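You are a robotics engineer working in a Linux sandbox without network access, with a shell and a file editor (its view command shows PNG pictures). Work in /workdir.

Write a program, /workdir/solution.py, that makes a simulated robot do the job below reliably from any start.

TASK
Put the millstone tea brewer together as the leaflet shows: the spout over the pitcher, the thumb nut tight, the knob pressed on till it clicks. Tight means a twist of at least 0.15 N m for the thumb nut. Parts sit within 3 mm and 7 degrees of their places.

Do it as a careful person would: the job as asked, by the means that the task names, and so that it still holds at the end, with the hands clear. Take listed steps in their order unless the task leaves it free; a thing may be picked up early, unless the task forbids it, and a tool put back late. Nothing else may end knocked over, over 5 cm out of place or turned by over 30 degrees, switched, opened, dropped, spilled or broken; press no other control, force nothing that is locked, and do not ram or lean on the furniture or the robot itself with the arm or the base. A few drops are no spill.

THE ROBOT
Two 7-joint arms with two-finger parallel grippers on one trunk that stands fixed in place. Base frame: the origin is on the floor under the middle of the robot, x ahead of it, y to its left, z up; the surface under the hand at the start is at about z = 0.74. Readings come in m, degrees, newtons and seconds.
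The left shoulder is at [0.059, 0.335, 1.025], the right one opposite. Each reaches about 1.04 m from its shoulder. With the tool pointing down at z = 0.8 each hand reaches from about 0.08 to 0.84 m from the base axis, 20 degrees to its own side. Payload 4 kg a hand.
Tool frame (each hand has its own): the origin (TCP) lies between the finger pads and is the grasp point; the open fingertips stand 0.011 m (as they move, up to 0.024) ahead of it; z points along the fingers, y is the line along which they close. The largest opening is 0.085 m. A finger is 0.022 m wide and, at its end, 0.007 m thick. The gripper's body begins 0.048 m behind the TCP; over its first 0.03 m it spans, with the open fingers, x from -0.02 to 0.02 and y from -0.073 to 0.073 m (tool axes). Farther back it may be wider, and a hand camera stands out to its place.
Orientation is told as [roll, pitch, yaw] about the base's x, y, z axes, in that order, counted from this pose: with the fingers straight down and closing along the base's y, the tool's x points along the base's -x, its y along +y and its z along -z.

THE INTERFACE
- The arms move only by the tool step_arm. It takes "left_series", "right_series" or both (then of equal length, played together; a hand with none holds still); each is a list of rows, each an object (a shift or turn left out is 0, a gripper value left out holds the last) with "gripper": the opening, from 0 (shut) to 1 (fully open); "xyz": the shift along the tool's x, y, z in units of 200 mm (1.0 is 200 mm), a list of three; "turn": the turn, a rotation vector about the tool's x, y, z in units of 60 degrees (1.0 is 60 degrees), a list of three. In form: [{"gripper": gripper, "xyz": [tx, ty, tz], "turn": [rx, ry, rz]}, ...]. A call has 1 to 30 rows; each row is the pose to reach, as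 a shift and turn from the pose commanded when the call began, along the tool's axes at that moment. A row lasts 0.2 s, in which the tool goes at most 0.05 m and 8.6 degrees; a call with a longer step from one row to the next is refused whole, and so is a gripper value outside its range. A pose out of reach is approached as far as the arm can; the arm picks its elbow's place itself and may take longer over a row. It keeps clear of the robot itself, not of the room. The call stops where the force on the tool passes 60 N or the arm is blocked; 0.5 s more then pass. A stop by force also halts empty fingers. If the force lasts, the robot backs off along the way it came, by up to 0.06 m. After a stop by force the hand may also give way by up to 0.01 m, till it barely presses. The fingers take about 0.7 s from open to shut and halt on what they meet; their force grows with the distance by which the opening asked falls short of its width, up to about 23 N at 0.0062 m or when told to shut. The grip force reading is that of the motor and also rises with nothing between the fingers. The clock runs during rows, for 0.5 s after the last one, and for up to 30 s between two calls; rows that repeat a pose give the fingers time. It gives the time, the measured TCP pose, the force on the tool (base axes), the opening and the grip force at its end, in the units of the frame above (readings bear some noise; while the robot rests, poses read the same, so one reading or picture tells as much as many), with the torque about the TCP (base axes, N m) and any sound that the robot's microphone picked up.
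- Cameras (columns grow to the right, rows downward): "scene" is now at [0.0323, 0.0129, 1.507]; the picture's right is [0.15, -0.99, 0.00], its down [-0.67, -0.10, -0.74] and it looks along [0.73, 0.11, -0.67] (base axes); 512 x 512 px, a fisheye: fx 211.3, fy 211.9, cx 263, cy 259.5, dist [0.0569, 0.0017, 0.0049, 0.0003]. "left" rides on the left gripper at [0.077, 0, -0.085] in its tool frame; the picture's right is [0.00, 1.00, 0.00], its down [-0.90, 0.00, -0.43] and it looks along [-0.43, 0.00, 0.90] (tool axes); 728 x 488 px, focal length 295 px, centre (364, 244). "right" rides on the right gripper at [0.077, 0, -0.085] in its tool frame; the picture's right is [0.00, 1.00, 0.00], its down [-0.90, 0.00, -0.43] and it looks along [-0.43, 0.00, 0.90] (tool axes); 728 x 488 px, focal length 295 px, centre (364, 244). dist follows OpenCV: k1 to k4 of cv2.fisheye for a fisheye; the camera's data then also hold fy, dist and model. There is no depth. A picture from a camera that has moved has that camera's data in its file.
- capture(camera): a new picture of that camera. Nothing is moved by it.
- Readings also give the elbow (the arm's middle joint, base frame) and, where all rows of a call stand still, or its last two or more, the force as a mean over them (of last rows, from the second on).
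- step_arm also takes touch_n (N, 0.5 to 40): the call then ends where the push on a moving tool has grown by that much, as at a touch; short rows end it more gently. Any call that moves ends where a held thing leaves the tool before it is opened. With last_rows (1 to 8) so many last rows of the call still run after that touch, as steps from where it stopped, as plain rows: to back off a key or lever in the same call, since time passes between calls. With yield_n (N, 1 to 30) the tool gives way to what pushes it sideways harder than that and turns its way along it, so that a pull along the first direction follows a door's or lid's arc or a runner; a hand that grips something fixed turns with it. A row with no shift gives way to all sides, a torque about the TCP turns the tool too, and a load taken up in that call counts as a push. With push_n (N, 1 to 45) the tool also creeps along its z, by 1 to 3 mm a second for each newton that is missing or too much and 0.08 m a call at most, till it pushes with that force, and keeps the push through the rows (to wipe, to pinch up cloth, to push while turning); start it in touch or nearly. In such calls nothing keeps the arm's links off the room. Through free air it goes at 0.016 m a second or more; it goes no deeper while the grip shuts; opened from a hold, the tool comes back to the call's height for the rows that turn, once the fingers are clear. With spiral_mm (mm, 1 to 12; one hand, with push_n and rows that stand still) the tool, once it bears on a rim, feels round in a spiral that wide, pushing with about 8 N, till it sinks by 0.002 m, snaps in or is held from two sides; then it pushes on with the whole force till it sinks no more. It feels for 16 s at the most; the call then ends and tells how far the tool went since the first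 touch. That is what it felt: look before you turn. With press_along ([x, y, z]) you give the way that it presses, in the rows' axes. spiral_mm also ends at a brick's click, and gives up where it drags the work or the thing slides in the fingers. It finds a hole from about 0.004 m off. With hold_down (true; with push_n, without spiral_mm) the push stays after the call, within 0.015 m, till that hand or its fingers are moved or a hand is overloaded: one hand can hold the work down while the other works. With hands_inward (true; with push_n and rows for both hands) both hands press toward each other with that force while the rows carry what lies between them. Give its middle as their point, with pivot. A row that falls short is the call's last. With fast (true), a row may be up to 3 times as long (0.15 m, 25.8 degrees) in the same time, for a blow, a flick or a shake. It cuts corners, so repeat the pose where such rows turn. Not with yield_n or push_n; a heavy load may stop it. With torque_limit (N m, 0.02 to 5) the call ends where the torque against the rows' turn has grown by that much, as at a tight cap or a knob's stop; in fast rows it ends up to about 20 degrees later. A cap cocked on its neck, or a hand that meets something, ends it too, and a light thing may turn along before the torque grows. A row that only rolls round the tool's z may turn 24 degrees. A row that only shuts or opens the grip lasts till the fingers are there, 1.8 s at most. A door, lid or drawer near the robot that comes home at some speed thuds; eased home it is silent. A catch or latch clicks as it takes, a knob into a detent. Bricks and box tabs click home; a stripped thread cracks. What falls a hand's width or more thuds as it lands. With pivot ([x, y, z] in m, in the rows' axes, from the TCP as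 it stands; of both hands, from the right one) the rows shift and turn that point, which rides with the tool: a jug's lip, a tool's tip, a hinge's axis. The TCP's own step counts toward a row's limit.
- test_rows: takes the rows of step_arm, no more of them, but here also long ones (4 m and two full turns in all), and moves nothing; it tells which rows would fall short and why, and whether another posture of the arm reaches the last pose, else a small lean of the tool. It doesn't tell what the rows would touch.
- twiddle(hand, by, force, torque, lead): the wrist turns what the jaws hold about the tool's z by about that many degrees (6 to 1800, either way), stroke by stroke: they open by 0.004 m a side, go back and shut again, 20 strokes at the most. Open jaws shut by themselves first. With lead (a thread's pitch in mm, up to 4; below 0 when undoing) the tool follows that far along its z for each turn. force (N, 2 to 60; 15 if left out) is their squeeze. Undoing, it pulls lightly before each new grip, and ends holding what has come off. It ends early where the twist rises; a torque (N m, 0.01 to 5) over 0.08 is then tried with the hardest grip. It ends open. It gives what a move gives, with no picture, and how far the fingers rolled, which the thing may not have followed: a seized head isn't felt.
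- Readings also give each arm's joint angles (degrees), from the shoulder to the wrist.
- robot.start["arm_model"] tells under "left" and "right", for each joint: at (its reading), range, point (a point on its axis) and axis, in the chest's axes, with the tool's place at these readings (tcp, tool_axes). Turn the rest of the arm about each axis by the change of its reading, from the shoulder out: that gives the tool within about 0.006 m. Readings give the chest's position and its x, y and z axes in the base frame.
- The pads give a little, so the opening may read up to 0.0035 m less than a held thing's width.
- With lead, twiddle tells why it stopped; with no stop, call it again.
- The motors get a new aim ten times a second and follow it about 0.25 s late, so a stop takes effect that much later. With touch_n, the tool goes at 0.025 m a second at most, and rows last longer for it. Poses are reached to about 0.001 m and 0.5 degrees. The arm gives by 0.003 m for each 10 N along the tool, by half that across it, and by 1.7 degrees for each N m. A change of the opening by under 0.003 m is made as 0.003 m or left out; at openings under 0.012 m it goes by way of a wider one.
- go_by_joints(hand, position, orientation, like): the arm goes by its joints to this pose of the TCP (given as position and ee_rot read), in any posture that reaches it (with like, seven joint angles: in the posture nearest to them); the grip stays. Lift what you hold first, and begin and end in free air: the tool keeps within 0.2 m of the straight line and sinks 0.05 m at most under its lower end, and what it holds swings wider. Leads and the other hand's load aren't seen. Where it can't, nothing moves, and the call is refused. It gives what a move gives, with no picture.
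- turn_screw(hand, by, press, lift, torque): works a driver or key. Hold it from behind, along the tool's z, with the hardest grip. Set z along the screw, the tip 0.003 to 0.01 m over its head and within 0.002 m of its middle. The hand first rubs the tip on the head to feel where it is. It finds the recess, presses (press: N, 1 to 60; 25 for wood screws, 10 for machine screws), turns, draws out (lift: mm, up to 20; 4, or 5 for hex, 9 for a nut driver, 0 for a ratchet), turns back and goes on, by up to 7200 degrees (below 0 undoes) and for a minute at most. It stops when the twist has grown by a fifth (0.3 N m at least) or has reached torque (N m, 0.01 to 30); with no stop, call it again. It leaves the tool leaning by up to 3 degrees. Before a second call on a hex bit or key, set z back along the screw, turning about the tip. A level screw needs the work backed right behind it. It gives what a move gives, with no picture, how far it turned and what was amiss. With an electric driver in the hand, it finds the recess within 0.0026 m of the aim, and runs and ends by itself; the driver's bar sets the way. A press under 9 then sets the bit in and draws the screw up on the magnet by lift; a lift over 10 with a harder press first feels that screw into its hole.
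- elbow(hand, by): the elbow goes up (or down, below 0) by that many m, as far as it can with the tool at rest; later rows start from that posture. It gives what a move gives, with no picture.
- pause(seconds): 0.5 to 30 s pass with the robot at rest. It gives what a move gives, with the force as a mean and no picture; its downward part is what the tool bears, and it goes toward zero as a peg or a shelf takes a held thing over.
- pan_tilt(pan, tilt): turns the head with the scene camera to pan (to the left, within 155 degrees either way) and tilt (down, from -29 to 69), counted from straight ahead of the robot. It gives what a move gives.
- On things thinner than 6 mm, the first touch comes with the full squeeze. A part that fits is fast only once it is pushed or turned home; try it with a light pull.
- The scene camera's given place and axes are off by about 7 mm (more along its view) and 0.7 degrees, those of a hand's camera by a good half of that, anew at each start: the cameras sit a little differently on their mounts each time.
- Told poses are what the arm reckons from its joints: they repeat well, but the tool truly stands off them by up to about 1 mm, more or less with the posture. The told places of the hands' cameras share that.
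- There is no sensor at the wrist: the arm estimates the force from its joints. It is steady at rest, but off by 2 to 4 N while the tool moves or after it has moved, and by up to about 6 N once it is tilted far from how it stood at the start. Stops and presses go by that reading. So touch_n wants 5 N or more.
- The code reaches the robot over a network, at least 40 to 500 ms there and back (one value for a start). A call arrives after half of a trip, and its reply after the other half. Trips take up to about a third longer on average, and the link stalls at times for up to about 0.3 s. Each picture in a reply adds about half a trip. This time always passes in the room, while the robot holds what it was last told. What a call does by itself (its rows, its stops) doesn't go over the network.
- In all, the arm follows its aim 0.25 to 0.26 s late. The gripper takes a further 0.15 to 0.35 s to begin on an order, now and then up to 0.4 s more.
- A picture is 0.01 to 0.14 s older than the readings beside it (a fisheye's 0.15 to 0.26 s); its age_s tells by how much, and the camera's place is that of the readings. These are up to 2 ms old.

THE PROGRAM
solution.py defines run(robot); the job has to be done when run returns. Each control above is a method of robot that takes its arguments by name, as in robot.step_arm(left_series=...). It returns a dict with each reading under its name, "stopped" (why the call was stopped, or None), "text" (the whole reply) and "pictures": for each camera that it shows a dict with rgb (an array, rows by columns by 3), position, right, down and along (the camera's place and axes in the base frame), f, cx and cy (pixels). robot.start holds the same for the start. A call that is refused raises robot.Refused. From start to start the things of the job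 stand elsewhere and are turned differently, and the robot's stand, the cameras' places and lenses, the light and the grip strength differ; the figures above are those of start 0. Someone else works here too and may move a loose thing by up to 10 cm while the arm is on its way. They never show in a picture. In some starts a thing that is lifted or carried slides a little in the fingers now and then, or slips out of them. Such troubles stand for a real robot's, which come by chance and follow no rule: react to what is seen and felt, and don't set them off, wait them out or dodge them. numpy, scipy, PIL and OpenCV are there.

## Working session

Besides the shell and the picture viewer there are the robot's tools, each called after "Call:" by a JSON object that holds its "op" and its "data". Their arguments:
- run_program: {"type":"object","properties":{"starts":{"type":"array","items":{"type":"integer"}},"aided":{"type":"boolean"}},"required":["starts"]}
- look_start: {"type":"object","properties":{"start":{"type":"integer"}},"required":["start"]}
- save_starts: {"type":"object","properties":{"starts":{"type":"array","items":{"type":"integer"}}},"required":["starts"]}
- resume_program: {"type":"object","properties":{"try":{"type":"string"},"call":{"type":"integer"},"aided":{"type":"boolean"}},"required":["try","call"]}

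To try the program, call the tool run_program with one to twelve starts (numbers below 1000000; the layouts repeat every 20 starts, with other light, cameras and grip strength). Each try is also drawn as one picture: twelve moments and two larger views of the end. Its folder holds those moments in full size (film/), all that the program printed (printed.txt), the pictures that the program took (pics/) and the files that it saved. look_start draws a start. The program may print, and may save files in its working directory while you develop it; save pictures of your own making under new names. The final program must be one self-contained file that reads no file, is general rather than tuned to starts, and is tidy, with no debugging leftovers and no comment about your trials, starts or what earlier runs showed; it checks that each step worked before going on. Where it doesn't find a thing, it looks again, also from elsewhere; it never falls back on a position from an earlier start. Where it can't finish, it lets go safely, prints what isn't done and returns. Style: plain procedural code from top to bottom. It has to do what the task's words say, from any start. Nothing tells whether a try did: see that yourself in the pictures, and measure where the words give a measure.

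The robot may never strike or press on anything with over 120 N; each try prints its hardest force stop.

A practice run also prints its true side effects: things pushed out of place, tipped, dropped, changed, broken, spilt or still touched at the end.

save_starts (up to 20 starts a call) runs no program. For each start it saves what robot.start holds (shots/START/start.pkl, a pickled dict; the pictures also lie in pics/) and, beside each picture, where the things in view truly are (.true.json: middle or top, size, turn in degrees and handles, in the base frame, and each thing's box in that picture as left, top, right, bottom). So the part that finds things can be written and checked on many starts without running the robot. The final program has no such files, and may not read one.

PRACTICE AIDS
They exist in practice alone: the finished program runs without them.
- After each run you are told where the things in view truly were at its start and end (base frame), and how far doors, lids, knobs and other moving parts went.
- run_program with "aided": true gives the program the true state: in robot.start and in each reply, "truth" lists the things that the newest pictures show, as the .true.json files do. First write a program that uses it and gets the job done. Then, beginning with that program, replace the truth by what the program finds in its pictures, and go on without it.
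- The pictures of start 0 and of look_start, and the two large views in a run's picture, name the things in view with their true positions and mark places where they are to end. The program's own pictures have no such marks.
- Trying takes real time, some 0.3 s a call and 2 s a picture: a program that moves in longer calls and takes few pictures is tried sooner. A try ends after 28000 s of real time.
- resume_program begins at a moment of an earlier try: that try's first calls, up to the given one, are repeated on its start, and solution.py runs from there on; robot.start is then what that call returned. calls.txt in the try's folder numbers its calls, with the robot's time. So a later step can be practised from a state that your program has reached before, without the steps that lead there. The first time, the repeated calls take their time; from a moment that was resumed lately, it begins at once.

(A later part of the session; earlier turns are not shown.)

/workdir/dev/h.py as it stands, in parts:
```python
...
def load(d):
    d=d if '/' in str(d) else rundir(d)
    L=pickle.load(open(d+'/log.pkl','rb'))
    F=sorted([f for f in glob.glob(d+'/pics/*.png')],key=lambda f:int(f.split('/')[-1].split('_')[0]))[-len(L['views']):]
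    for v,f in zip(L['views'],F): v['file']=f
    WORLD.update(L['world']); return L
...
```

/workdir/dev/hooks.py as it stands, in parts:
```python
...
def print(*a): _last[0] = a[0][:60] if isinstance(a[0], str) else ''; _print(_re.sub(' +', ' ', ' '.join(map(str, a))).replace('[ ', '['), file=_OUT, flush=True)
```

Call:
{"op": "run_program", "data": {"starts": [200,201,202,203,204,205,206,207], "aided": true}}

```text
start 200: the program ran to its end; ended at 2101 s after 1252 calls; force stops 0; side effects: none; picture: runs/042_start200/film.png
truly, at the start (base frame, m): brewer base middle [0.609, 0.209, 0.749], turned 84.0 degrees; brewer pillar middle [0.592, 0.382, 0.788], turned -86.0 degrees; brewer pitcher middle [0.664, 0.419, 0.764], turned -160.0 degrees; brewer cup middle [0.429, -0.102, 0.754], turned -57.0 degrees; spouted mill bed middle [0.461, 0.381, 0.75], turned 63.0 degrees; nylon washer middle [0.45, 0.269, 0.768], turned 90.0 degrees; millstone bowl middle [0.629, 0.024, 0.771], turned -159.0 degrees; crank handle middle [0.382, 0.164, 0.766], turned -123.0 degrees; infuser basket middle [0.451, 0.102, 0.758], turned 68.0 degrees; millstone lid middle [0.549, -0.077, 0.752], turned 84.0 degrees; thumb nut middle [0.646, 0.233, 0.764], turned -99.0 degrees; lid knob middle [0.51, 0.021, 0.75], turned 69.0 degrees; parts holder middle [0.451, 0.227, 0.757], turned -90.0 degrees; boxed cup pair middle [0.435, -0.22, 0.759], turned -90.0 degrees; brewer leaflet middle [0.775, 0.205, 0.886], turned -90.0 degrees; oolong packet middle [0.535, -0.22, 0.757], turned -86.0 degrees
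truly, at the end (base frame, m): brewer base middle [0.609, 0.209, 0.749], turned 84.0 degrees; brewer pillar middle [0.602, 0.145, 0.796], turned -96.0 degrees; brewer pitcher middle [0.611, 0.224, 0.778], turned -7.0 degrees; brewer cup middle [0.617, 0.289, 0.768], turned -20.0 degrees; spouted mill bed middle [0.604, 0.157, 0.832], turned 84.0 degrees; millstone bowl middle [0.602, 0.134, 0.859], turned -96.0 degrees; millstone lid middle [0.603, 0.145, 0.904], turned 121.0 degrees; lid knob middle [0.523, 0.051, 0.75], turned 51.0 degrees; shipping carton back bottom flap middle [0.451, -0.565, 0.751], turned to 0.0 degrees (shut 90.0, open 0.0); shipping carton front bottom flap middle [0.451, -0.425, 0.742], turned to 0.0 degrees (shut 90.0, open 0.0); shipping carton back wall middle [0.535, -0.565, 0.751], turned to 178.0 degrees (shut 90.0, open 0.0); shipping carton left bottom flap middle [0.455, -0.395, 0.748], turned to 0.0 degrees (shut 90.0, open 0.0); red tape gun middle [0.529, -0.79, 0.769], turned 0.0 degrees; shipping carton left wall middle [0.535, -0.395, 0.748], turned to 2.0 degrees (shut 90.0, open 0.0)
truly, parts that move: shipping carton back bottom flap turns from 90 (shut) to 0 (open) degrees: 0 at the start, 0 to 0 on the way, 0 at the end; shipping carton front bottom flap turns from 90 (shut) to 0 (open) degrees: 0 at the start, 0 to 0 on the way, 0 at the end; shipping carton back wall turns from 90 (shut) to 0 (open) degrees: 178 at the start, 178 to 178 on the way, 178 at the end; shipping carton left bottom flap turns from 90 (shut) to 0 (open) degrees: 0 at the start, 0 to 0 on the way, 0 at the end; shipping carton left wall turns from 90 (shut) to 0 (open) degrees: 2 at the start, 2 to 2 on the way, 2 at the end
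real 2702 cpu 291 done 10 Not done: knob JUDGE knob [ -79.3  -94.4 -168. ] y0 t180

start 201: the program ran to its end; ended at 1384 s after 802 calls; force stops 0; side effects: none; picture: runs/042_start201/film.png
truly, at the start (base frame, m): brewer base middle [0.514, 0.036, 0.749], turned -37.0 degrees; brewer pillar middle [0.475, 0.243, 0.788], turned -151.0 degrees; brewer pitcher middle [0.416, 0.168, 0.764], turned -61.0 degrees; brewer cup middle [0.654, 0.061, 0.754], turned -47.0 degrees; spouted mill bed middle [0.303, 0.111, 0.75], turned 22.0 degrees; nylon washer middle [0.443, -0.053, 0.768], turned 120.0 degrees; millstone bowl middle [0.693, -0.035, 0.771], turned 133.0 degrees; crank handle middle [0.603, 0.085, 0.766], turned -133.0 degrees; infuser basket middle [0.637, -0.207, 0.758], turned -42.0 degrees; millstone lid middle [0.715, -0.137, 0.752], turned 44.0 degrees; thumb nut middle [0.34, 0.154, 0.746], turned -30.0 degrees; lid knob middle [0.359, 0.196, 0.75], turned -35.0 degrees; parts holder middle [0.464, -0.09, 0.757], turned -60.0 degrees; brewer leaflet middle [0.686, 0.198, 0.886], turned -45.0 degrees; boxed cup pair middle [0.746, -0.343, 0.759], turned -45.0 degrees; oolong packet middle [0.817, -0.272, 0.757], turned -41.0 degrees
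truly, at the end (base frame, m): brewer base middle [0.514, 0.036, 0.749], turned -37.0 degrees; brewer pillar middle [0.462, 0.075, 0.796], turned -125.0 degrees; brewer pitcher middle [0.526, 0.026, 0.778], turned -125.0 degrees; brewer cup middle [0.578, -0.011, 0.768], turned -64.0 degrees; spouted mill bed middle [0.472, 0.068, 0.832], turned -35.0 degrees; millstone bowl middle [0.453, 0.082, 0.859], turned 143.0 degrees; crank handle middle [0.427, 0.101, 0.894], turned -150.0 degrees; infuser basket middle [0.463, 0.075, 0.88], turned -4.0 degrees; millstone lid middle [0.463, 0.075, 0.904], turned 136.0 degrees; lid knob middle [0.463, 0.075, 0.918], turned -63.0 degrees
truly, parts that move: shipping carton left bottom flap turns from 90 (shut) to 0 (open) degrees: 0 at the start, 0 to 0 on the way, 0 at the end; shipping carton left wall turns from 90 (shut) to 0 (open) degrees: 2 at the start, 2 to 2 on the way, 2 at the end
real 1951 cpu 499 done 11 The brewer is put together. JUDGE ok

start 202: the program ran to its end; ended at 1574 s after 698 calls; force stops 0; side effects: none; picture: runs/042_start202/film.png
truly, at the start (base frame, m): brewer base middle [0.508, 0.214, 0.749], turned -86.0 degrees; brewer pillar middle [0.606, 0.28, 0.788], turned -15.0 degrees; brewer pitcher middle [0.59, 0.404, 0.764], turned -26.0 degrees; brewer cup middle [0.608, 0.111, 0.754], turned 89.0 degrees; spouted mill bed middle [0.354, 0.39, 0.75], turned -83.0 degrees; nylon washer middle [0.397, 0.27, 0.768], turned 88.0 degrees; millstone bowl middle [0.567, -0.021, 0.771], turned 111.0 degrees; crank handle middle [0.415, 0.036, 0.766], turned -85.0 degrees; infuser basket middle [0.354, 0.104, 0.758], turned 105.0 degrees; millstone lid middle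 [0.37, -0.029, 0.752], turned 133.0 degrees; thumb nut middle [0.343, 0.209, 0.746], turned 146.0 degrees; lid knob middle [0.478, 0.404, 0.75], turned -117.0 degrees; oolong packet middle [0.485, -0.22, 0.757], turned -86.0 degrees; boxed cup pair middle [0.385, -0.22, 0.759], turned -90.0 degrees; parts holder middle [0.395, 0.228, 0.757], turned -92.0 degrees; boxed caddy middle [0.585, -0.22, 0.76], turned -86.0 degrees
truly, at the end (base frame, m): brewer base middle [0.508, 0.214, 0.749], turned -86.0 degrees; brewer pitcher middle [0.509, 0.197, 0.778], turned -174.0 degrees; brewer cup middle [0.514, 0.133, 0.768], turned 154.0 degrees; spouted mill bed middle [0.504, 0.265, 0.832], turned -86.0 degrees; millstone bowl middle [0.503, 0.289, 0.859], turned 95.0 degrees; crank handle middle [0.415, 0.036, 0.766], turned -85.0 degrees; infuser basket middle [0.474, 0.238, 0.776], turned 84.0 degrees; millstone lid middle [0.37, -0.029, 0.752], turned 133.0 degrees; lid knob middle [0.478, 0.404, 0.75], turned -117.0 degrees; shipping carton back bottom flap middle [0.401, -0.565, 0.751], turned to 0.0 degrees (shut 90.0, open 0.0); shipping carton front bottom flap middle [0.401, -0.425, 0.742], turned to 0.0 degrees (shut 90.0, open 0.0); shipping carton back wall middle [0.485, -0.565, 0.751], turned to 178.0 degrees (shut 90.0, open 0.0); shipping carton left bottom flap middle [0.405, -0.395, 0.748], turned to 0.0 degrees (shut 90.0, open 0.0); red tape gun middle [0.479, -0.789, 0.769], turned 0.0 degrees; shipping carton left wall middle [0.485, -0.395, 0.748], turned to 2.0 degrees (shut 90.0, open 0.0); shipping carton back top flap middle [0.569, -0.565, 0.751], turned to 0.0 degrees (shut 90.0, open 0.0)
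truly, parts that move: shipping carton back bottom flap turns from 90 (shut) to 0 (open) degrees: 0 at the start, 0 to 0 on the way, 0 at the end; shipping carton front bottom flap turns from 90 (shut) to 0 (open) degrees: 0 at the start, 0 to 0 on the way, 0 at the end; shipping carton back wall turns from 90 (shut) to 0 (open) degrees: 178 at the start, 178 to 178 on the way, 178 at the end; shipping carton left bottom flap turns from 90 (shut) to 0 (open) degrees: 0 at the start, 0 to 0 on the way, 0 at the end; shipping carton left wall turns from 90 (shut) to 0 (open) degrees: 2 at the start, 2 to 2 on the way, 2 at the end; shipping carton back top flap turns from 90 (shut) to 0 (open) degrees: 0 at the start, 0 to 0 on the way, 0 at the end
real 3007 cpu 1463 done 7 Not done: basket, lid, handle, knob JUDGE basket [ -29.5  -39.8 -104. ] y-0 t180; lid [-133.5 -306.8 -152. ] y-0 t0; handle [ -85.5 -285.7 -128. ] y-0 t0; knob [ -25.5  126.2 -168. ] y-0 t0

start 203: the program ran to its end; ended at 1120 s after 695 calls; force stops 0; side effects: none; picture: runs/042_start203/film.png
truly, at the start (base frame, m): brewer base middle [0.472, 0.12, 0.749], turned -91.0 degrees; brewer pillar middle [0.544, 0.282, 0.788], turned 49.0 degrees; brewer pitcher middle [0.466, 0.292, 0.764], turned -91.0 degrees; brewer cup middle [0.568, 0.044, 0.754], turned 90.0 degrees; spouted mill bed middle [0.296, 0.335, 0.75], turned -31.0 degrees; nylon washer middle [0.331, 0.204, 0.768], turned 89.0 degrees; millstone bowl middle [0.473, -0.063, 0.771], turned 162.0 degrees; crank handle middle [0.382, 0.039, 0.766], turned -169.0 degrees; infuser basket middle [0.312, 0.028, 0.758], turned -127.0 degrees; millstone lid middle [0.345, -0.145, 0.752], turned 30.0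 degrees; thumb nut middle [0.411, 0.374, 0.746], turned -174.0 degrees; lid knob middle [0.396, -0.069, 0.75], turned -8.0 degrees; brewer leaflet middle [0.675, 0.155, 0.886], turned -90.0 degrees; boxed caddy middle [0.535, -0.27, 0.76], turned -86.0 degrees; oolong packet middle [0.435, -0.27, 0.757], turned -86.0 degrees; parts holder middle [0.33, 0.162, 0.757], turned -91.0 degrees
truly, at the end (base frame, m): brewer base middle [0.472, 0.12, 0.749], turned -91.0 degrees; brewer pillar middle [0.474, 0.183, 0.796], turned 0.0 degrees; brewer pitcher middle [0.473, 0.104, 0.778], turned -179.0 degrees; brewer cup middle [0.471, 0.04, 0.768], turned 138.0 degrees; spouted mill bed middle [0.474, 0.171, 0.832], turned -90.0 degrees; millstone bowl middle [0.474, 0.195, 0.859], turned 89.0 degrees; crank handle middle [0.474, 0.228, 0.894], turned -140.0 degrees; millstone lid middle [0.475, 0.184, 0.904], turned 67.0 degrees; lid knob middle [0.475, 0.184, 0.918], turned 21.0 degrees; shipping carton back bottom flap middle [0.351, -0.615, 0.751], turned to 0.0 degrees (shut 90.0, open 0.0); shipping carton front bottom flap middle [0.351, -0.475, 0.742], turned to 0.0 degrees (shut 90.0, open 0.0); shipping carton back wall middle [0.435, -0.615, 0.751], turned to 178.0 degrees (shut 90.0, open 0.0); shipping carton left bottom flap middle [0.355, -0.445, 0.748], turned to 0.0 degrees (shut 90.0, open 0.0); shipping carton middle [0.435, -0.475, 0.742], turned -90.0 degrees; shipping carton left wall middle [0.435, -0.445, 0.748], turned to 2.0 degrees (shut 90.0, open 0.0); shipping carton back top flap middle [0.519, -0.615, 0.751], turned to 0.0 degrees (shut 90.0, open 0.0)
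truly, parts that move: shipping carton back bottom flap turns from 90 (shut) to 0 (open) degrees: 0 at the start, 0 to 0 on the way, 0 at the end; shipping carton front bottom flap turns from 90 (shut) to 0 (open) degrees: 0 at the start, 0 to 0 on the way, 0 at the end; shipping carton back wall turns from 90 (shut) to 0 (open) degrees: 178 at the start, 178 to 178 on the way, 178 at the end; shipping carton left bottom flap turns from 90 (shut) to 0 (open) degrees: 0 at the start, 0 to 0 on the way, 0 at the end; shipping carton left wall turns from 90 (shut) to 0 (open) degrees: 2 at the start, 2 to 2 on the way, 2 at the end; shipping carton back top flap turns from 90 (shut) to 0 (open) degrees: 0 at the start, 0 to 0 on the way, 0 at the end
real 1506 cpu 310 done 11 The brewer is put together. JUDGE ok

start 204: the program ran to its end; ended at 1297 s after 695 calls; force stops 0; side effects: none; picture: runs/042_start204/film.png
truly, at the start (base frame, m): brewer base middle [0.515, 0.205, 0.749], turned -90.0 degrees; brewer pillar middle [0.519, 0.366, 0.788], turned 160.0 degrees; brewer pitcher middle [0.598, 0.396, 0.764], turned 71.0 degrees; brewer cup middle [0.539, 0.037, 0.754], turned 16.0 degrees; spouted mill bed middle [0.403, 0.393, 0.75], turned 86.0 degrees; nylon washer middle [0.391, 0.273, 0.768], turned 86.0 degrees; millstone bowl middle [0.573, -0.057, 0.771], turned -106.0 degrees; crank handle middle [0.539, 0.433, 0.766], turned 135.0 degrees; infuser basket middle [0.403, 0.075, 0.758], turned 75.0 degrees; millstone lid middle [0.372, -0.038, 0.752], turned -137.0 degrees; thumb nut middle [0.322, 0.13, 0.746], turned 111.0 degrees; lid knob middle [0.606, 0.248, 0.75], turned 68.0 degrees; oolong packet middle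 [0.485, -0.22, 0.757], turned -86.0 degrees; boxed cup pair middle [0.385, -0.22, 0.759], turned -90.0 degrees; boxed caddy middle [0.585, -0.22, 0.76], turned -86.0 degrees; parts holder middle [0.388, 0.231, 0.757], turned -94.0 degrees
truly, at the end (base frame, m): brewer base middle [0.515, 0.205, 0.749], turned -90.0 degrees; brewer pillar middle [0.515, 0.269, 0.796], turned -178.0 degrees; brewer pitcher middle [0.515, 0.189, 0.778], turned 179.0 degrees; brewer cup middle [0.515, 0.125, 0.768], turned 26.0 degrees; spouted mill bed middle [0.515, 0.257, 0.832], turned -89.0 degrees; millstone bowl middle [0.515, 0.281, 0.859], turned 91.0 degrees; crank handle middle [0.515, 0.314, 0.894], turned 115.0 degrees; millstone lid middle [0.516, 0.268, 0.904], turned -95.0 degrees; lid knob middle [0.516, 0.268, 0.918], turned 97.0 degrees; shipping carton back bottom flap middle [0.401, -0.565, 0.751], turned to 0.0 degrees (shut 90.0, open 0.0); shipping carton front bottom flap middle [0.401, -0.425, 0.742], turned to 0.0 degrees (shut 90.0, open 0.0); shipping carton back wall middle [0.485, -0.565, 0.751], turned to 178.0 degrees (shut 90.0, open 0.0); shipping carton left bottom flap middle [0.405, -0.395, 0.748], turned to 0.0 degrees (shut 90.0, open 0.0); red tape gun middle [0.479, -0.789, 0.769], turned 0.0 degrees; shipping carton middle [0.485, -0.425, 0.742], turned -90.0 degrees; shipping carton left wall middle [0.485, -0.395, 0.748], turned to 2.0 degrees (shut 90.0, open 0.0)
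truly, parts that move: shipping carton back bottom flap turns from 90 (shut) to 0 (open) degrees: 0 at the start, 0 to 0 on the way, 0 at the end; shipping carton front bottom flap turns from 90 (shut) to 0 (open) degrees: 0 at the start, 0 to 0 on the way, 0 at the end; shipping carton back wall turns from 90 (shut) to 0 (open) degrees: 178 at the start, 178 to 178 on the way, 178 at the end; shipping carton left bottom flap turns from 90 (shut) to 0 (open) degrees: 0 at the start, 0 to 0 on the way, 0 at the end; shipping carton left wall turns from 90 (shut) to 0 (open) degrees: 2 at the start, 2 to 2 on the way, 2 at the end
real 1297 cpu 164 done 11 The brewer is put together. JUDGE ok

start 205: the program ran to its end; ended at 1683 s after 990 calls; force stops 0; side effects: none; picture: runs/042_start205/film.png
truly, at the start (base frame, m): brewer base middle [0.467, 0.145, 0.749], turned -88.0 degrees; brewer pillar middle [0.489, 0.38, 0.788], turned -50.0 degrees; brewer pitcher middle [0.499, 0.306, 0.764], turned 6.0 degrees; brewer cup middle [0.567, 0.059, 0.754], turned -8.0 degrees; spouted mill bed middle [0.333, 0.323, 0.75], turned 74.0 degrees; nylon washer middle [0.335, 0.217, 0.768], turned 90.0 degrees; millstone bowl middle [0.494, -0.097, 0.771], turned -84.0 degrees; crank handle middle [0.575, 0.2, 0.766], turned 170.0 degrees; infuser basket middle [0.3, 0.026, 0.758], turned 28.0 degrees; millstone lid middle [0.381, -0.126, 0.752], turned 92.0 degrees; thumb nut middle [0.419, 0.103, 0.764], turned 1.0 degrees; lid knob middle [0.386, 0.15, 0.75], turned 28.0 degrees; brewer leaflet middle [0.68, 0.138, 0.886], turned -90.0 degrees; boxed caddy middle [0.535, -0.27, 0.76], turned -86.0 degrees; oolong packet middle [0.435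, -0.27, 0.757], turned -86.0 degrees; parts holder middle [0.335, 0.175, 0.757], turned -90.0 degrees
truly, at the end (base frame, m): brewer base middle [0.467, 0.145, 0.749], turned -89.0 degrees; brewer pitcher middle [0.468, 0.13, 0.778], turned -177.0 degrees; brewer cup middle [0.469, 0.065, 0.768], turned 34.0 degrees; spouted mill bed middle [0.466, 0.197, 0.832], turned -87.0 degrees; millstone bowl middle [0.465, 0.221, 0.859], turned 91.0 degrees; crank handle middle [0.464, 0.253, 0.894], turned -131.0 degrees; millstone lid middle [0.465, 0.208, 0.904], turned 86.0 degrees; lid knob middle [0.465, 0.208, 0.918], turned 100.0 degrees; shipping carton back bottom flap middle [0.351, -0.615, 0.751], turned to 0.0 degrees (shut 90.0, open 0.0); shipping carton front bottom flap middle [0.351, -0.475, 0.742], turned to 0.0 degrees (shut 90.0, open 0.0); shipping carton back wall middle [0.435, -0.615, 0.751], turned to 178.0 degrees (shut 90.0, open 0.0); shipping carton left bottom flap middle [0.355, -0.445, 0.748], turned to 0.0 degrees (shut 90.0, open 0.0); shipping carton left wall middle [0.435, -0.445, 0.748], turned to 2.0 degrees (shut 90.0, open 0.0); shipping carton back top flap middle [0.519, -0.615, 0.751], turned to 0.0 degrees (shut 90.0, open 0.0); red tape gun middle [0.429, -0.84, 0.769], turned 0.0 degrees; shipping carton left top flap middle [0.515, -0.445, 0.748], turned to 0.0 degrees (shut 90.0, open 0.0)
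truly, parts that move: shipping carton back bottom flap turns from 90 (shut) to 0 (open) degrees: 0 at the start, 0 to 0 on the way, 0 at the end; shipping carton front bottom flap turns from 90 (shut) to 0 (open) degrees: 0 at the start, 0 to 0 on the way, 0 at the end; shipping carton back wall turns from 90 (shut) to 0 (open) degrees: 178 at the start, 178 to 178 on the way, 178 at the end; shipping carton left bottom flap turns from 90 (shut) to 0 (open) degrees: 0 at the start, 0 to 0 on the way, 0 at the end; shipping carton left wall turns from 90 (shut) to 0 (open) degrees: 2 at the start, 2 to 2 on the way, 2 at the end; shipping carton left top flap turns from 90 (shut) to 0 (open) degrees: 0 at the start, 0 to 0 on the way, 0 at the end; shipping carton back top flap turns from 90 (shut) to 0 (open) degrees: 0 at the start, 0 to 0 on the way, 0 at the end
real 2266 cpu 544 done 11 The brewer is put together. JUDGE ok

start 206: the program ran to its end; ended at 1518 s after 834 calls; force stops 0; side effects: none; picture: runs/042_start206/film.png
truly, at the start (base frame, m): brewer base middle [0.459, 0.028, 0.749], turned -94.0 degrees; brewer pillar middle [0.487, 0.181, 0.788], turned 0.0 degrees; brewer pitcher middle [0.502, 0.274, 0.764], turned 122.0 degrees; brewer cup middle [0.562, -0.102, 0.754], turned 88.0 degrees; spouted mill bed middle [0.347, 0.242, 0.75], turned 80.0 degrees; nylon washer middle [0.308, 0.109, 0.768], turned 102.0 degrees; millstone bowl middle [0.526, -0.225, 0.771], turned -124.0 degrees; crank handle middle [0.371, 0.139, 0.766], turned -13.0 degrees; infuser basket middle [0.321, -0.054, 0.758], turned 83.0 degrees; millstone lid middle [0.367, -0.15, 0.752], turned 1.0 degrees; thumb nut middle [0.429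, 0.28, 0.746], turned -22.0 degrees; lid knob middle [0.418, -0.233, 0.75], turned -3.0 degrees; brewer leaflet middle [0.671, 0.031, 0.886], turned -90.0 degrees; parts holder middle [0.317, 0.068, 0.757], turned -78.0 degrees; oolong packet middle [0.435, -0.37, 0.757], turned -86.0 degrees; boxed caddy middle [0.535, -0.37, 0.76], turned -86.0 degrees
truly, at the end (base frame, m): brewer base middle [0.459, 0.028, 0.749], turned -94.0 degrees; brewer pillar middle [0.463, 0.093, 0.796], turned -4.0 degrees; brewer pitcher middle [0.457, 0.012, 0.778], turned 176.0 degrees; brewer cup middle [0.452, -0.051, 0.768], turned 138.0 degrees; spouted mill bed middle [0.463, 0.081, 0.832], turned -94.0 degrees; nylon washer middle [0.464, 0.093, 0.83], turned 113.0 degrees; millstone bowl middle [0.465, 0.105, 0.859], turned 85.0 degrees; millstone lid middle [0.464, 0.094, 0.904], turned -48.0 degrees; thumb nut middle [0.463, 0.093, 0.839], turned -62.0 degrees; shipping carton front bottom flap middle [0.351, -0.575, 0.742], turned to 0.0 degrees (shut 90.0, open 0.0); shipping carton left bottom flap middle [0.355, -0.545, 0.748], turned to 0.0 degrees (shut 90.0, open 0.0); shipping carton back bottom flap middle [0.351, -0.715, 0.751], turned to 0.0 degrees (shut 90.0, open 0.0); shipping carton left wall middle [0.435, -0.545, 0.748], turned to 2.0 degrees (shut 90.0, open 0.0); shipping carton back wall middle [0.435, -0.715, 0.751], turned to 178.0 degrees (shut 90.0, open 0.0); boxed cup pair middle [0.335, -0.37, 0.759], turned -90.0 degrees; shipping carton left top flap middle [0.515, -0.545, 0.748], turned to 0.0 degrees (shut 90.0, open 0.0)
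truly, parts that move: shipping carton front bottom flap turns from 90 (shut) to 0 (open) degrees: 0 at the start, 0 to 0 on the way, 0 at the end; shipping carton left bottom flap turns from 90 (shut) to 0 (open) degrees: 0 at the start, 0 to 0 on the way, 0 at the end; shipping carton back bottom flap turns from 90 (shut) to 0 (open) degrees: 0 at the start, 0 to 0 on the way, 0 at the end; shipping carton left top flap turns from 90 (shut) to 0 (open) degrees: 0 at the start, 0 to 0 on the way, 0 at the end; shipping carton left wall turns from 90 (shut) to 0 (open) degrees: 2 at the start, 2 to 2 on the way, 2 at the end; shipping carton back wall turns from 90 (shut) to 0 (open) degrees: 178 at the start, 178 to 178 on the way, 178 at the end
real 2004 cpu 421 done 11 The brewer is put together. JUDGE ok

start 207: the program ran to its end; ended at 1995 s after 960 calls; force stops 0; side effects: none; picture: runs/042_start207/film.png
truly, at the start (base frame, m): brewer base middle [0.405, 0.217, 0.749], turned -88.0 degrees; brewer pillar middle [0.503, 0.25, 0.788], turned 43.0 degrees; brewer pitcher middle [0.426, 0.401, 0.764], turned -149.0 degrees; brewer cup middle [0.466, 0.048, 0.754], turned 101.0 degrees; spouted mill bed middle [0.291, 0.409, 0.75], turned 90.0 degrees; millstone bowl middle [0.477, -0.05, 0.771], turned 74.0 degrees; infuser basket middle [0.288, 0.111, 0.758], turned -27.0 degrees; millstone lid middle [0.389, 0.021, 0.752], turned 0.0 degrees; thumb nut middle [0.279, 0.026, 0.746], turned 48.0 degrees; boxed caddy middle [0.485, -0.22, 0.76], turned -86.0 degrees; oolong packet middle [0.385, -0.22, 0.757], turned -86.0 degrees; brewer leaflet middle [0.626, 0.17, 0.886], turned -91.0 degrees; boxed cup pair middle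 [0.285, -0.22, 0.759], turned -90.0 degrees; parts holder middle [0.301, 0.266, 0.757], turned -87.0 degrees; carton leaflet middle [0.625, -0.445, 0.886], turned -90.0 degrees; shipping carton left top flap middle [0.465, -0.395, 0.748], turned to 0.0 degrees (shut 90.0, open 0.0)
truly, at the end (base frame, m): brewer base middle [0.405, 0.217, 0.749], turned -89.0 degrees; brewer pitcher middle [0.405, 0.201, 0.778], turned -178.0 degrees; brewer cup middle [0.406, 0.138, 0.768], turned 103.0 degrees; spouted mill bed middle [0.403, 0.269, 0.832], turned -88.0 degrees; millstone bowl middle [0.403, 0.292, 0.859], turned 91.0 degrees; crank handle middle [0.402, 0.324, 0.894], turned 85.0 degrees; millstone lid middle [0.404, 0.28, 0.904], turned 121.0 degrees; lid knob middle [0.404, 0.28, 0.918], turned 40.0 degrees; shipping carton back bottom flap middle [0.301, -0.565, 0.751], turned to 0.0 degrees (shut 90.0, open 0.0); shipping carton back wall middle [0.385, -0.565, 0.751], turned to 178.0 degrees (shut 90.0, open 0.0); shipping carton front bottom flap middle [0.301, -0.425, 0.742], turned to 0.0 degrees (shut 90.0, open 0.0); shipping carton left bottom flap middle [0.305, -0.395, 0.748], turned to 0.0 degrees (shut 90.0, open 0.0); red tape gun middle [0.379, -0.79, 0.769], turned 0.0 degrees; shipping carton back top flap middle [0.469, -0.565, 0.751], turned to 0.0 degrees (shut 90.0, open 0.0); shipping carton middle [0.385, -0.425, 0.742], turned -90.0 degrees; shipping carton left wall middle [0.385, -0.395, 0.748], turned to 2.0 degrees (shut 90.0, open 0.0)
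truly, parts that move: shipping carton left top flap turns from 90 (shut) to 0 (open) degrees: 0 at the start, 0 to 0 on the way, 0 at the end; shipping carton left wall turns from 90 (shut) to 0 (open) degrees: 2 at the start, 2 to 2 on the way, 2 at the end; shipping carton back bottom flap turns from 90 (shut) to 0 (open) degrees: 0 at the start, 0 to 0 on the way, 0 at the end; shipping carton back wall turns from 90 (shut) to 0 (open) degrees: 178 at the start, 178 to 178 on the way, 178 at the end; shipping carton front bottom flap turns from 90 (shut) to 0 (open) degrees: 0 at the start, 0 to 0 on the way, 0 at the end; shipping carton left bottom flap turns from 90 (shut) to 0 (open) degrees: 0 at the start, 0 to 0 on the way, 0 at the end; shipping carton back top flap turns from 90 (shut) to 0 (open) degrees: 0 at the start, 0 to 0 on the way, 0 at the end
real 2568 cpu 683 done 11 The brewer is put together. JUDGE ok
```

```bash
cd /workdir; sed -n '/MARK knob/,$p' runs/042_start200/dbg.txt | cut -c1-220 | head -90; echo; grep -n "knob" runs/042_start200/dbg.txt | head -5 | cut -c1-200
```

```text
#657 v135 MARK knob 1026.7
#665 v137 relocate knob [445.8 28.4 740. 0. 0. ] 0.62 [-0.5 -0.8 -0. ] TE [-0.8 -0.4 0. ] t180 y0
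#671 v138 grip knob 19.2 [-0.4 -0.4 -0.4 -0. -0. 0.2] [-0.1 -0.2 -2. -0. -2.7 0. ] 0.24 [445.8 28.4 770.2 110. 180. ]
#680 v140 check knob 19.2 [0.5 0.1 -1.9 0. -1. 0. ] 1.73 0.22 0.28 TE [-1. 0.1 0.2] t180 y0
#680 v140 relocate lid [602.2 146.6 892.1 84. 0. ] 0.69 [-0.1 -0.1 -0. ] TE [-0.2 -0.6 -0.1] t0 y0
 #684 step_arm {'touch_n': 6} [0.6021, 0.1457, 0.9453] [0.1, 0.3, 0.8] [0.14, 0.04, -0.04] 0.0192 stopped in row 4 (left hand): touch
#684 v140 down [-0.1 -0.3 6.3 0.1 0.1 0.3]
 #685 step_arm {'push_n': 7, 'spiral_mm': 2.5} [0.6025, 0.1455, 0.9453] [1.3, 3.0, 4.7] [-0.22, 0.17, 0.05] 0.0192 the left tool went since the first touch: [0.0001, 0.0, 0.0]
#685 v140 spiral [0.3 -0.7 6.3 -0.2 -0.1 -0.6]
#687 v141 check knob 19.2 [0.1 -0. -1.2 0. -2. 0. ] 1.6 0.24 0.25 TE [-0.6 0. 0.5] t180 y0
#696 v143 check knob 19.2 [0.8 -0.2 -1.5 -0. -1.2 -0. ] 0.9 0.21 0.25 TE [-0.6 -0.6 0.7] t180 y0
#696 v143 relocate lid [602.3 146.5 892. 84. 0. ] 0.68 [0.2 -0. -0. ] TE [-0.3 -0.5 -0. ] t0 y0
 #700 step_arm {'touch_n': 6} [0.6023, 0.1454, 0.9454] [1.3, 0.2, -1.1] [0.11, 0.17, 0.1] 0.0192 stopped in row 4 (left hand): touch
#700 v143 down [0.1 -0.5 6.4 0.1 -0.3 -0.1]
 #701 step_arm {'push_n': 7, 'spiral_mm': 2.5} [0.6021, 0.1447, 0.9454] [1.6, 2.2, 7.3] [-0.02, 0.0, 0.01] 0.0192 the left tool went since the first touch: [-0.0007, -0.0007, 0.0]
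#701 v143 spiral [0.1 -1.2 6.4 0.1 -0.6 -0.8]
#703 v144 check knob 19.2 [0.2 -0. -0.9 0.1 -2.3 -0. ] 1.26 0.24 0.24 TE [-0.3 -0.3 0.4] t180 y0
#712 v146 check knob 19.2 [0.5 -0.1 -1.5 0. -0.6 -0. ] 1.22 0.22 0.28 TE [0. -0.1 0.9] t179 y0
#712 v146 relocate lid [602.2 146.4 892. 84. 0. ] 0.67 [-0.1 -0.2 -0. ] TE [-0.2 -0.4 -0. ] t0 y0
 #716 step_arm {'touch_n': 6} [0.6022, 0.1459, 0.9452] [0.3, 0.9, 1.0] [-0.11, 0.11, 0.1] 0.0192 stopped in row 4 (left hand): touch
#716 v146 down [0. 0.1 6.2 0.1 -0.1 0.2]
 #717 step_arm {'push_n': 7, 'spiral_mm': 2.5} [0.6022, 0.1455, 0.9452] [1.1, 0.6, 6.1] [-0.06, -0.14, 0.02] 0.0192 the left tool went since the first touch: [-0.0005, -0.0001, 0.0]
#717 v146 spiral [0.2 -0.4 6.2 -0.1 -0.4 -0.9]
#719 v147 check knob 19.2 [0.3 -0.1 -0.9 0. -1.2 -0. ] 0.84 0.24 0.23 TE [-0.2 -0.1 0.6] t180 y0
the knob does not go into its seat; trying again
#724 v148 check knob 19.2 [0.5 -0. -1.6 0.1 -2.1 0. ] 1.43 0.24 0.24 TE [-0.3 0.4 0.8] t180 y0
#736 v150 relocate knob [539.2 34.4 740. 0. 0. ] 0.63 [0.4 -0.4 0. ] TE [-0.2 -0.4 0. ] t180 y-0
#743 v151 grip knob 19.2 [-0.3 -0.5 -0.4 -0. 0. 0. ] [0.2 0. -0.2 0. 2.7 -0. ] 0.25 [539.2 34.4 770.2 110. 180. ]
#752 v153 check knob 19.2 [-0. 0.4 0.5 0.1 5.6 -0. ] 4.02 0.21 0.35 TE [-0.1 -0.3 0.3] t180 y-0
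#752 v153 relocate lid [602.2 146. 892. 84. 0. ] 0.7 [-0. -0.4 -0. ] TE [-0.2 0. -0. ] t0 y0
 #756 step_arm {'touch_n': 6} [0.6048, 0.1429, 0.9452] [-0.1, 0.9, -1.3] [-0.03, 0.07, 0.13] 0.0192 stopped in row 4 (left hand): touch
#756 v153 down [0.9 -0.3 5.9 0. -0.2 0. ]
 #757 step_arm {'push_n': 7, 'spiral_mm': 2.5} [0.6049, 0.1427, 0.9452] [0.7, 1.3, 6.8] [0.16, 0.22, 0.03] 0.0192 the left tool went since the first touch: [0.0002, -0.0004, 0.0]
#757 v153 spiral [1.1 -0.5 5.9 0.1 -0.3 -1.1]
#759 v154 check knob 19.2 [0. 0.4 0. 0.1 0.3 -0. ] 0.93 0.31 0.31 TE [0.7 -1.5 1. ] t174 y-0
#768 v156 check knob 19.2 [0. 0.2 0.1 0. 0.7 -0. ] 0.56 0.36 0.34 TE [0.4 -1.4 0.8] t174 y0
#768 v156 relocate lid [602.3 146.1 892.1 84. 0. ] 0.69 [0.2 0.1 -0. ] TE [-0.3 -0.1 -0.1] t0 y0
 #772 step_arm {'touch_n': 6} [0.6046, 0.1432, 0.9452] [1.8, 1.2, -0.9] [-0.04, 0.31, 0.13] 0.0192 stopped in row 4 (left hand): touch
#772 v156 down [0.3 -0.3 5.9 -0.2 0.3 0.2]
 #773 step_arm {'push_n': 7, 'spiral_mm': 2.5} [0.6048, 0.1425, 0.9452] [0.6, 1.8, 4.5] [-0.1, 0.2, 0.09] 0.0192 the left tool went since the first touch: [0.0005, -0.0004, 0.0]
#773 v156 spiral [0.6 -0.9 5.9 -0.2 0.2 -0.8]
#775 v157 check knob 19.2 [0.1 0.1 0.1 -0. 1.3 0. ] 0.64 0.31 0.3 TE [1. -1.2 0.9] t174 y-0
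#784 v159 check knob 19.2 [-0.1 0.2 0.3 0. 1.1 0. ] 0.78 0.35 0.33 TE [1. -1. 0.8] t174 y-0
#784 v159 relocate lid [602.1 146.1 892.1 84. 0. ] 0.7 [-0.2 0. -0. ] TE [-0.1 -0.1 -0.1] t0 y0
 #788 step_arm {'touch_n': 6} [0.6037, 0.1439, 0.9454] [1.5, 2.2, -0.6] [-0.25, 0.35, 0.06] 0.0192 stopped in row 4 (left hand): touch
#788 v159 down [-0.3 0.4 6.1 -0.2 0.1 0.2]
 #789 step_arm {'push_n': 7, 'spiral_mm': 2.5} [0.6038, 0.1438, 0.9453] [0.1, 3.4, 5.6] [-0.21, -0.04, 0.04] 0.0192 the left tool went since the first touch: [0.0003, -0.0001, 0.0]
#789 v159 spiral [-0. 0.3 6. -0.3 0. -1.1]
#791 v160 check knob 19.2 [0.3 0.2 0.2 0. 1.4 -0. ] 1.04 0.32 0.31 TE [0.9 -1.4 0.8] t175 y-0
the knob does not go into its seat; trying again
#796 v161 check knob 18.7 [0.6 0.2 1.4 0.1 0.7 0. ] 3.0 0.07 0.35 TE [0.3 -1.6 -0.8] t174 y0
the knob is not where it was; trying again
#833 v169 relocate knob [605.3 9.4 740. -0. 0. ] 0.63 [0.3 -1.2 0. ] TE [-0.3 -0.4 0. ] t180 y0
#839 v170 grip knob 19.2 [-0.5 -0.2 -0.3 -0. -0.1 -0.3] [0.2 -0.1 -1.2 -0. 1. 0. ] 0.24 [605.3 9.4 770.2 120. 180. ]
#848 v172 check knob 19.2 [0.7 0.2 1. 0.1 6.7 0. ] 3.46 0.23 0.33 TE [0.2 -0.2 0.5] t179 y-0
#848 v172 relocate lid [602. 146.2 892. 84. 0. ] 0.67 [-0.1 0.1 -0. ] TE [-0. -0.2 -0. ] t0 y0
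 #852 step_arm {'touch_n': 6} [0.6046, 0.1442, 0.9459] [0.7, 0.8, 1.1] [0.04, 0.11, 0.16] 0.0192 stopped in row 4 (left hand): touch
#852 v172 down [0.3 0.2 5.9 -0.1 0.1 -0. ]
 #853 step_arm {'push_n': 7, 'spiral_mm': 2.5} [0.6048, 0.1437, 0.9458] [2.0, 1.8, 5.9] [0.04, 0.4, 0.03] 0.0192 the left tool went since the first touch: [0.0004, -0.0003, -0.0001]
#853 v172 spiral [0.6 -0.1 5.8 0.1 -0.2 -0.9]
#855 v173 check knob 19.2 [0.2 0.3 0.5 0.1 2.3 0. ] 1.48 0.25 0.27 TE [0.4 -1.2 1. ] t174 y-0
#864 v175 check knob 19.2 [-0.1 0.5 0.6 0.1 2.2 0. ] 1.63 0.29 0.32 TE [1. -1.5 0.8] t174 y0
#864 v175 relocate lid [602. 146.1 892. 84. 0. ] 0.71 [-0.1 -0.2 -0. ] TE [0. -0.1 -0. ] t0 y0
 #868 step_arm {'touch_n': 6} [0.6049, 0.1433, 0.9457] [-0.5, 1.0, 0.4] [-0.03, -0.09, 0.06] 0.0192 stopped in row 4 (left hand): touch
#868 v175 down [0.7 -0.5 5.7 -0.2 -0. -0.2]
 #869 step_arm {'push_n': 7, 'spiral_mm': 2.5} [0.6052, 0.1432, 0.9456] [-0.3, 3.6, 5.1] [-0.34, 0.16, 0.12] 0.0192 the left tool went since the first touch: [0.0005, -0.0003, 0.0]
#869 v175 spiral [1. -0.6 5.6 -0.1 0.1 -1.1]
#871 v176 check knob 19.2 [0. 0.5 0.2 0.1 1.5 -0. ] 1.52 0.22 0.27 TE [0.9 -0.6 1.2] t174 y-0
#880 v178 check knob 19.2 [-0.3 0.1 0.4 0. 1.9 0. ] 1.37 0.28 0.32 TE [0.8 -0.4 1.1] t174 y-0
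#880 v178 relocate lid [602. 146.2 892.1 84. 0. ] 0.71 [0.1 0.2 -0. ] TE [-0. -0.2 -0.1] t0 y0
 #884 step_arm {'touch_n': 6} [0.6045, 0.1441, 0.9458] [0.1, 1.2, -1.6] [-0.13, -0.09, 0.04] 0.0192 stopped in row 4 (left hand): touch
#884 v178 down [0.2 0.1 5.8 -0.1 0.1 -0.2]
 #885 step_arm {'push_n': 7, 'spiral_mm': 2.5} [0.6043, 0.1438, 0.9457] [1.2, 4.0, 6.8] [-0.37, 0.14, 0.13] 0.0192 the left tool went since the first touch: [0.0002, -0.0002, 0.0]
#885 v178 spiral [0.2 -0.2 5.7 -0.2 -0.3 -0.8]
#887 v179 check knob 19.2 [0.2 0.2 0.3 0. 1.8 -0. ] 1.03 0.27 0.27 TE [0.9 -1. 1.1] t175 y0
the knob does not go into its seat; trying again
#892 v180 check knob 19.2 [-0.4 0.3 0.3 0.1 1.5 -0. ] 1.74 0.25 0.31 TE [-0.2 -0.6 1.6] t174 y0
#904 v182 relocate knob [537.9 34.9 740. -0. 0. ] 0.69 [-0.9 0.2 -0. ] TE [0.1 0.1 0. ] t180 y0
#910 v183 grip knob 19.5 [-0.6 -0. -0.2 -0.1 -0.2 0.3] [-0.2 -0.2 -1.2 -0.1 -2.5 0. ] 0.23 [537.9 34.9 770.2 50. 180. ]
#919 v185 check knob 19.5 [0.5 0.1 -0.8 -0. 3.2 0. ] 2.94 0.17 0.26 TE [-0.1 -0.6 0.1] t179 y-0
#919 v185 relocate lid [601.6 146.5 892. 84. 0. ] 0.71 [-0.4 0.3 0. ] TE [0.4 -0.5 -0. ] t0 y0
 #923 step_arm {'touch_n': 6} [0.6013, 0.1457, 0.9453] [0.9, 0.6, 0.2] [-0.03, 0.14, 0.17] 0.0195 stopped in row 4 (left hand): touch
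#923 v185 down [0.3 0.6 7. -0. 0.1 0.2]
 #924 step_arm {'push_n': 7, 'spiral_mm': 2.5} [0.6018, 0.1453, 0.9453] [0.8, 2.2, 5.8] [-0.16, 0.28, 0.1] 0.0195 the left tool went since the first touch: [0.0002, -0.0003, 0.0]
#924 v185 spiral [1. 0. 7. -0.2 -0.3 -0.9]
#926 v186 check knob 19.5 [0. 0.1 -0. 0. 0.7 -0. ] 0.6 0.24 0.25 TE [-0.6 -0.5 -0.2] t178 y0
#935 v188 check knob 19.5 [0.5 0.4 -0.3 0. 1.8 -0. ] 1.5 0.23 0.29 TE [0.4 -0. 0. ] t178 y0
#935 v188 relocate lid [601.9 146.3 892. 84. 0. ] 0.7 [0.3 -0.2 0. ] TE [0.1 -0.3 -0. ] t0 y0
 #939 step_arm {'touch_n': 6} [0.6012, 0.1449, 0.9454] [-0.5, 1.1, 1.4] [-0.15, -0.05, 0.12] 0.0195 stopped in row 4 (left hand): touch
#939 v188 down [-0.1 -0.1 7.1 -0.1 0.1 0.1]

154:#657 v135 MARK knob 1026.7
155:#665 v137 relocate knob [445.8 28.4 740. 0. 0. ] 0.62 [-0.5 -0.8 -0. ] TE [-0.8 -0.4 0. ] t180 y0
156:#671 v138 grip knob 19.2 [-0.4 -0.4 -0.4 -0. -0. 0.2] [-0.1 -0.2 -2. -0. -2.7 0. ] 0.24 [445.8 28.4 770.2 110. 180. ]
157:#680 v140 check knob 19.2 [0.5 0.1 -1.9 0. -1. 0. ] 1.73 0.22 0.28 TE [-1. 0.1 0.2] t180 y0
163:#687 v141 check knob 19.2 [0.1 -0. -1.2 0. -2. 0. ] 1.6 0.24 0.25 TE [-0.6 0. 0.5] t180 y0
```

```bash
cd /workdir; sed -n '/MARK basket/,$p' runs/042_start202/dbg.txt | cut -c1-200 | head -40
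```

```text
#411 v85 MARK basket 763.5
#419 v87 relocate basket [353.8 103.4 739.9 3. 0. ] 0.74 [-1.1 -0.3 -0. ] TE [0.2 0.6 -0.4] t0 y0
#425 v88 grip basket 56.8 [-0.6 0.4 0.2 -0.3 0.3 0. ] [0.2 0.1 0.1 -0.2 0.4 -0. ] 0.43 [353.8 103.4 788.8 133. 180. ]
#428 v88 DROPPED basket [423.1 245.7 887.9 26.3 0.5]
#429 v88 LIES T:basket [474 238 758] y84 t180
the basket slipped from the fingers; trying again
#448 v92 askew [-2.3 0.2 -10.2 0. -0.1 2.9] 0.17 0.24
#448 v92 inspect basket [0. -0.5 0.8 0.2 -1.5 0. ] 0.29 0.08 TE [-29.5 -38.1 -105.3] t180 y0
#448 v92 fallen basket [474.4 238.6 796. 176. 177.9] 0.53 0.32
#464 v96 fallen basket [474.5 238.7 794.9 173.3 177.4] 0.59 0.35
no hand can take the basket from where it is; trying again
#481 v100 askew [-2.9 -0.3 -8.6 -5.2 -0.5 2.3] 0.16 0.22
#481 v100 inspect basket [1.3 0.8 -0.8 1.8 -1.4 0. ] 0.29 0.07 TE [-30.7 -38.9 -103.7] t180 y0
#481 v100 fallen basket [474.5 238.7 794.8 -176.5 177.6] 0.59 0.35
#497 v104 fallen basket [474.6 238.8 794.8 -178.2 177.5] 0.59 0.35
no hand can take the basket from where it is; trying again
#514 v108 askew [-3.5 -0.7 -8.4 -1.6 0.1 0.5] 0.16 0.24
#514 v108 inspect basket [1. 0.7 -0.8 1.6 -1.3 0. ] 0.28 0.07 TE [-30.6 -38.8 -103.8] t180 y-0
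#514 v108 fallen basket [474.5 238.7 794.6 128.1 177.9] 0.6 0.34
#530 v112 fallen basket [474.6 238.7 794.9 120.8 177.7] 0.58 0.34
no hand can take the basket from where it is; trying again
#547 v116 askew [-3.8 -1. -8.8 -1.7 0.4 0.3] 0.15 0.24
#547 v116 inspect basket [1.5 1. -0.6 1.7 -2. -0. ] 0.27 0.06 TE [-30.8 -39.1 -103.9] t180 y0
#547 v116 fallen basket [474.6 238.8 795. 29.4 177.9] 0.6 0.34
#563 v120 fallen basket [474.7 238.7 794.6 30.3 177.1] 0.58 0.36
no hand can take the basket from where it is; trying again
#580 v124 askew [-3. -0.5 -8.8 -1.1 -0.4 0.5] 0.15 0.25
#580 v124 inspect basket [0.6 1. -0.6 2. -1. -0. ] 0.26 0.06 TE [-30.2 -39. -103.9] t180 y0
#580 v124 fallen basket [474.5 238.7 794.6 179.7 177.7] 0.59 0.33
#596 v128 fallen basket [474.6 238.7 795.2 130.2 177.4] 0.58 0.34
no hand can take the basket from where it is; trying again
#613 v132 askew [-3.2 -0.8 -8.7 -1.6 -0.2 0.5] 0.15 0.24
#613 v132 inspect basket [0.9 0.9 -0.4 1.8 -1.3 -0. ] 0.27 0.07 TE [-30.4 -39. -104.1] t180 y-0
#613 v132 fallen basket [474.6 238.9 795.1 175.4 177.8] 0.59 0.34
#629 v136 fallen basket [474.8 238.7 794.8 172.5 177.4] 0.58 0.34
no hand can take the basket from where it is; trying again
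#646 v140 askew [-3.7 -0.8 -8.4 -1.6 0.1 0.5] 0.17 0.25
#646 v140 inspect basket [1.5 0.7 -1.1 1.6 -1.9 -0. ] 0.29 0.07 TE [-30.8 -38.8 -103.4] t180 y0
#646 v140 fallen basket [474.6 238.6 794.4 131.2 177.6] 0.58 0.33
#662 v144 fallen basket [474.6 238.9 795.1 135. 177.8] 0.57 0.34
```

```bash
cd /workdir; sed -n '/MARK basket/,/MARK knob/p' runs/042_start200/dbg.txt | grep -v "check\|askew\|step_arm" | cut -c1-160; cat > dev/t65.py <<'EOF'
exec(open('/workdir/dev/h.py').read())
L=load('runs/042_start200/'); last=None
for i,s in enumerate(L['views']):
    for t in s['truth'] or []:
        if t['name']=='lid knob':
            k=(tuple(np.round(np.array(t['centre'])*100)),round(t['tilt']/20))
            if k!=last and i<140: print(i,s['n'],t['centre'],t['tilt'])
            last=k
print([(i,s['tag'][-22:]) for i,s in enumerate(L['views'])][160:170])
EOF
python3 dev/t65.py
```

```text
#431 v87 MARK basket 754.4
#439 v89 relocate basket [451.2 102.2 739.9 -3. 0. ] 0.78 [-0.3 -0.6 0. ] TE [-0.2 -0.2 -0.4] t0 y0
#445 v90 grip basket 55.9 [-0.1 0.2 -0.2 -0.1 -0.1 0.2] [0.5 -0.1 -0.3 0.3 0.7 -0. ] 0.5 [451.2 102.2 788.7 147. 180. ]
#454 v92 relocate bowl [602.9 145.9 828. -96.7 0. ] 0.72 [-0.3 -0.6 -0.2] TE [0.4 -0.5 -0. ] t0 y-0
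#455 v92 DROPPED basket [602.8 145.7 900.4 4.1 0.1]
#456 v92 LIES T:basket [603 145 862] y78 t0
the basket slipped from the fingers; trying again
#475 v96 inspect basket [0.3 0.2 0.5 0.6 -0.4 -0. ] 0.71 0.37 TE [-0. -1. -1.] t0 y0
#483 v98 relocate basket [603.3 145.6 862.5 84. 0.7] 0.79 [0.1 -0.5 -0. ] TE [-0.2 -0.4 -1. ] t0 y0
#490 v99 grip basket 55.9 [-0.4 -0.2 -0.3 0.3 -0.3 0.3] [-0.3 0.2 0.7 -0.2 0.1 -0. ] 0.42 [602.9 145.1 911.3 154. 179.3]
#499 v101 relocate bowl [602.9 145.9 828.1 -96.7 0. ] 0.69 [0. 0. 0.] TE [0.4 -0.5 -0.1] t0 y-0
#503 v101 down [0.3 0.6 1. -0. 0.1 0.4]
#513 v104 inspect basket [0.6 0.5 0.8 -0.1 -1.4 -0. ] 0.82 0.43 TE [-1.1 -0.4 -1.4] t0 y-0
#513 v104 relocate basket [602.6 146.5 862.1 84. 0. ] 0.81 [-0.9 0. -0. ] TE [-0.6 -0.5 -0.6] t0 y0
#513 v104 MARK lid 848.4
#521 v106 relocate lid [549. -76.3 739.9 -0.3 0. ] 0.68 [-0.3 -0.3 -0. ] TE [0. -0.7 0.1] t0 y0
#527 v107 grip lid 57.2 [-0.3 0.1 0.3 -0.3 -0.2 -0.1] [0. -0. -0.1 0.1 -0. -0. ] 0.59 [549. -76.3 767.6 129.7 180. ]
#530 v107 DROPPED lid [548.7 40. 872.8 11.1 0.2]
#531 v107 LIES T:lid [538 20 740] y105 t0
the lid slipped from the fingers; trying again
#550 v111 inspect lid [0.5 1. 2. 2. -2.1 0. ] 0.33 0.04 TE [-64.7 -127. -154. ] t0 y-0
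#566 v115 fallen lid [538.1 20.9 739.9 107.5 0.8] 0.49 0.32
#590 v121 relocate lid [537.9 20.8 740. 107.5 0. ] 0.71 [-0.1 -0.1 -0. ] TE [0.1 -0.8 0. ] t0 y-0
#596 v122 grip lid 58.0 [-0. 0.4 1.2 -0.4 0.2 0.2] [0. 0. 0. -0.1 0.2 -0. ] 0.57 [537.9 20.8 767.7 137.5 180. ]
#605 v124 relocate basket [602.5 146.4 862.1 84. 0. ] 0.79 [-0.2 -0. 0. ] TE [-0.5 -0.4 -0.6] t0 y0
#609 v124 down [-0.2 0.3 0.1 -0. -0.1 -0.3]
#619 v127 inspect lid [-0. 0.2 0.3 0.3 -0.7 0. ] 0.66 0.35 TE [-0.3 -0.6 -0.3] t0 y-0
#619 v127 relocate lid [602.3 146.6 892. 84. 0. ] 0.67 [-0.2 0. -0. ] TE [-0.3 -0.6 -0. ] t0 y0
#619 v127 MARK handle 985.9
#627 v129 relocate handle [381.7 163.9 740. -0.5 0. ] 0.8 [-0.2 -0.1 0. ] TE [0.3 0.1 -0.9] t0 y-0
#634 v130 grip handle 14.3 [0.4 0. -0.1 0.1 0.1 -0. ] [-0.8 -0.1 0.8 0.4 -0.4 0. ] 0.52 [381.7 163.9 796.4 79.5 180. ]
#643 v132 relocate bowl [603. 145.9 828. -96.7 0. ] 0.65 [0.1 -0. -0. ] TE [0.4 -0.5 -0. ] t0 y-0
#647 v132 down [0.2 -0.3 -0.1 -0.1 0. 0.3]
#649 v133 SLIDE? [-2.8 -0.1 3. 0.1 0.6 0. ] 0.35 0.36
#657 v135 inspect handle [-0.2 -0.4 0.2 -0.3 0.4 0. ] 0.69 0.39 TE [0.2 0. -1.1] t0 y-0
#657 v135 relocate handle [598.1 102.1 868. -96.7 0. ] 0.68 [0.4 0.3 0. ] TE [-0.1 -0.1 -0.9] t0 y-0
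#657 v135 MARK knob 1026.7
0 6 [0.51, 0.021, 0.75] 0
108 538 [0.445, 0.028, 0.75] 180
138 671 [0.446, 0.029, 0.75] 180
139 676 [0.56, 0.189, 0.952] 180
[(160, 'insert<advance<mount'), (161, 'put_down<recover<mount'), (162, 'w_from_above<reach_for'), (163, 'w_from_hover<reach_for'), (164, 'm<look_over<look_round'), (165, 'm<look_over<look_round'), (166, 'm<look_over<look_round'), (167, 'm<look_over<look_round'), (168, 'w_from_above<reach_for'), (169, 'w_from_hover<reach_for')]
```

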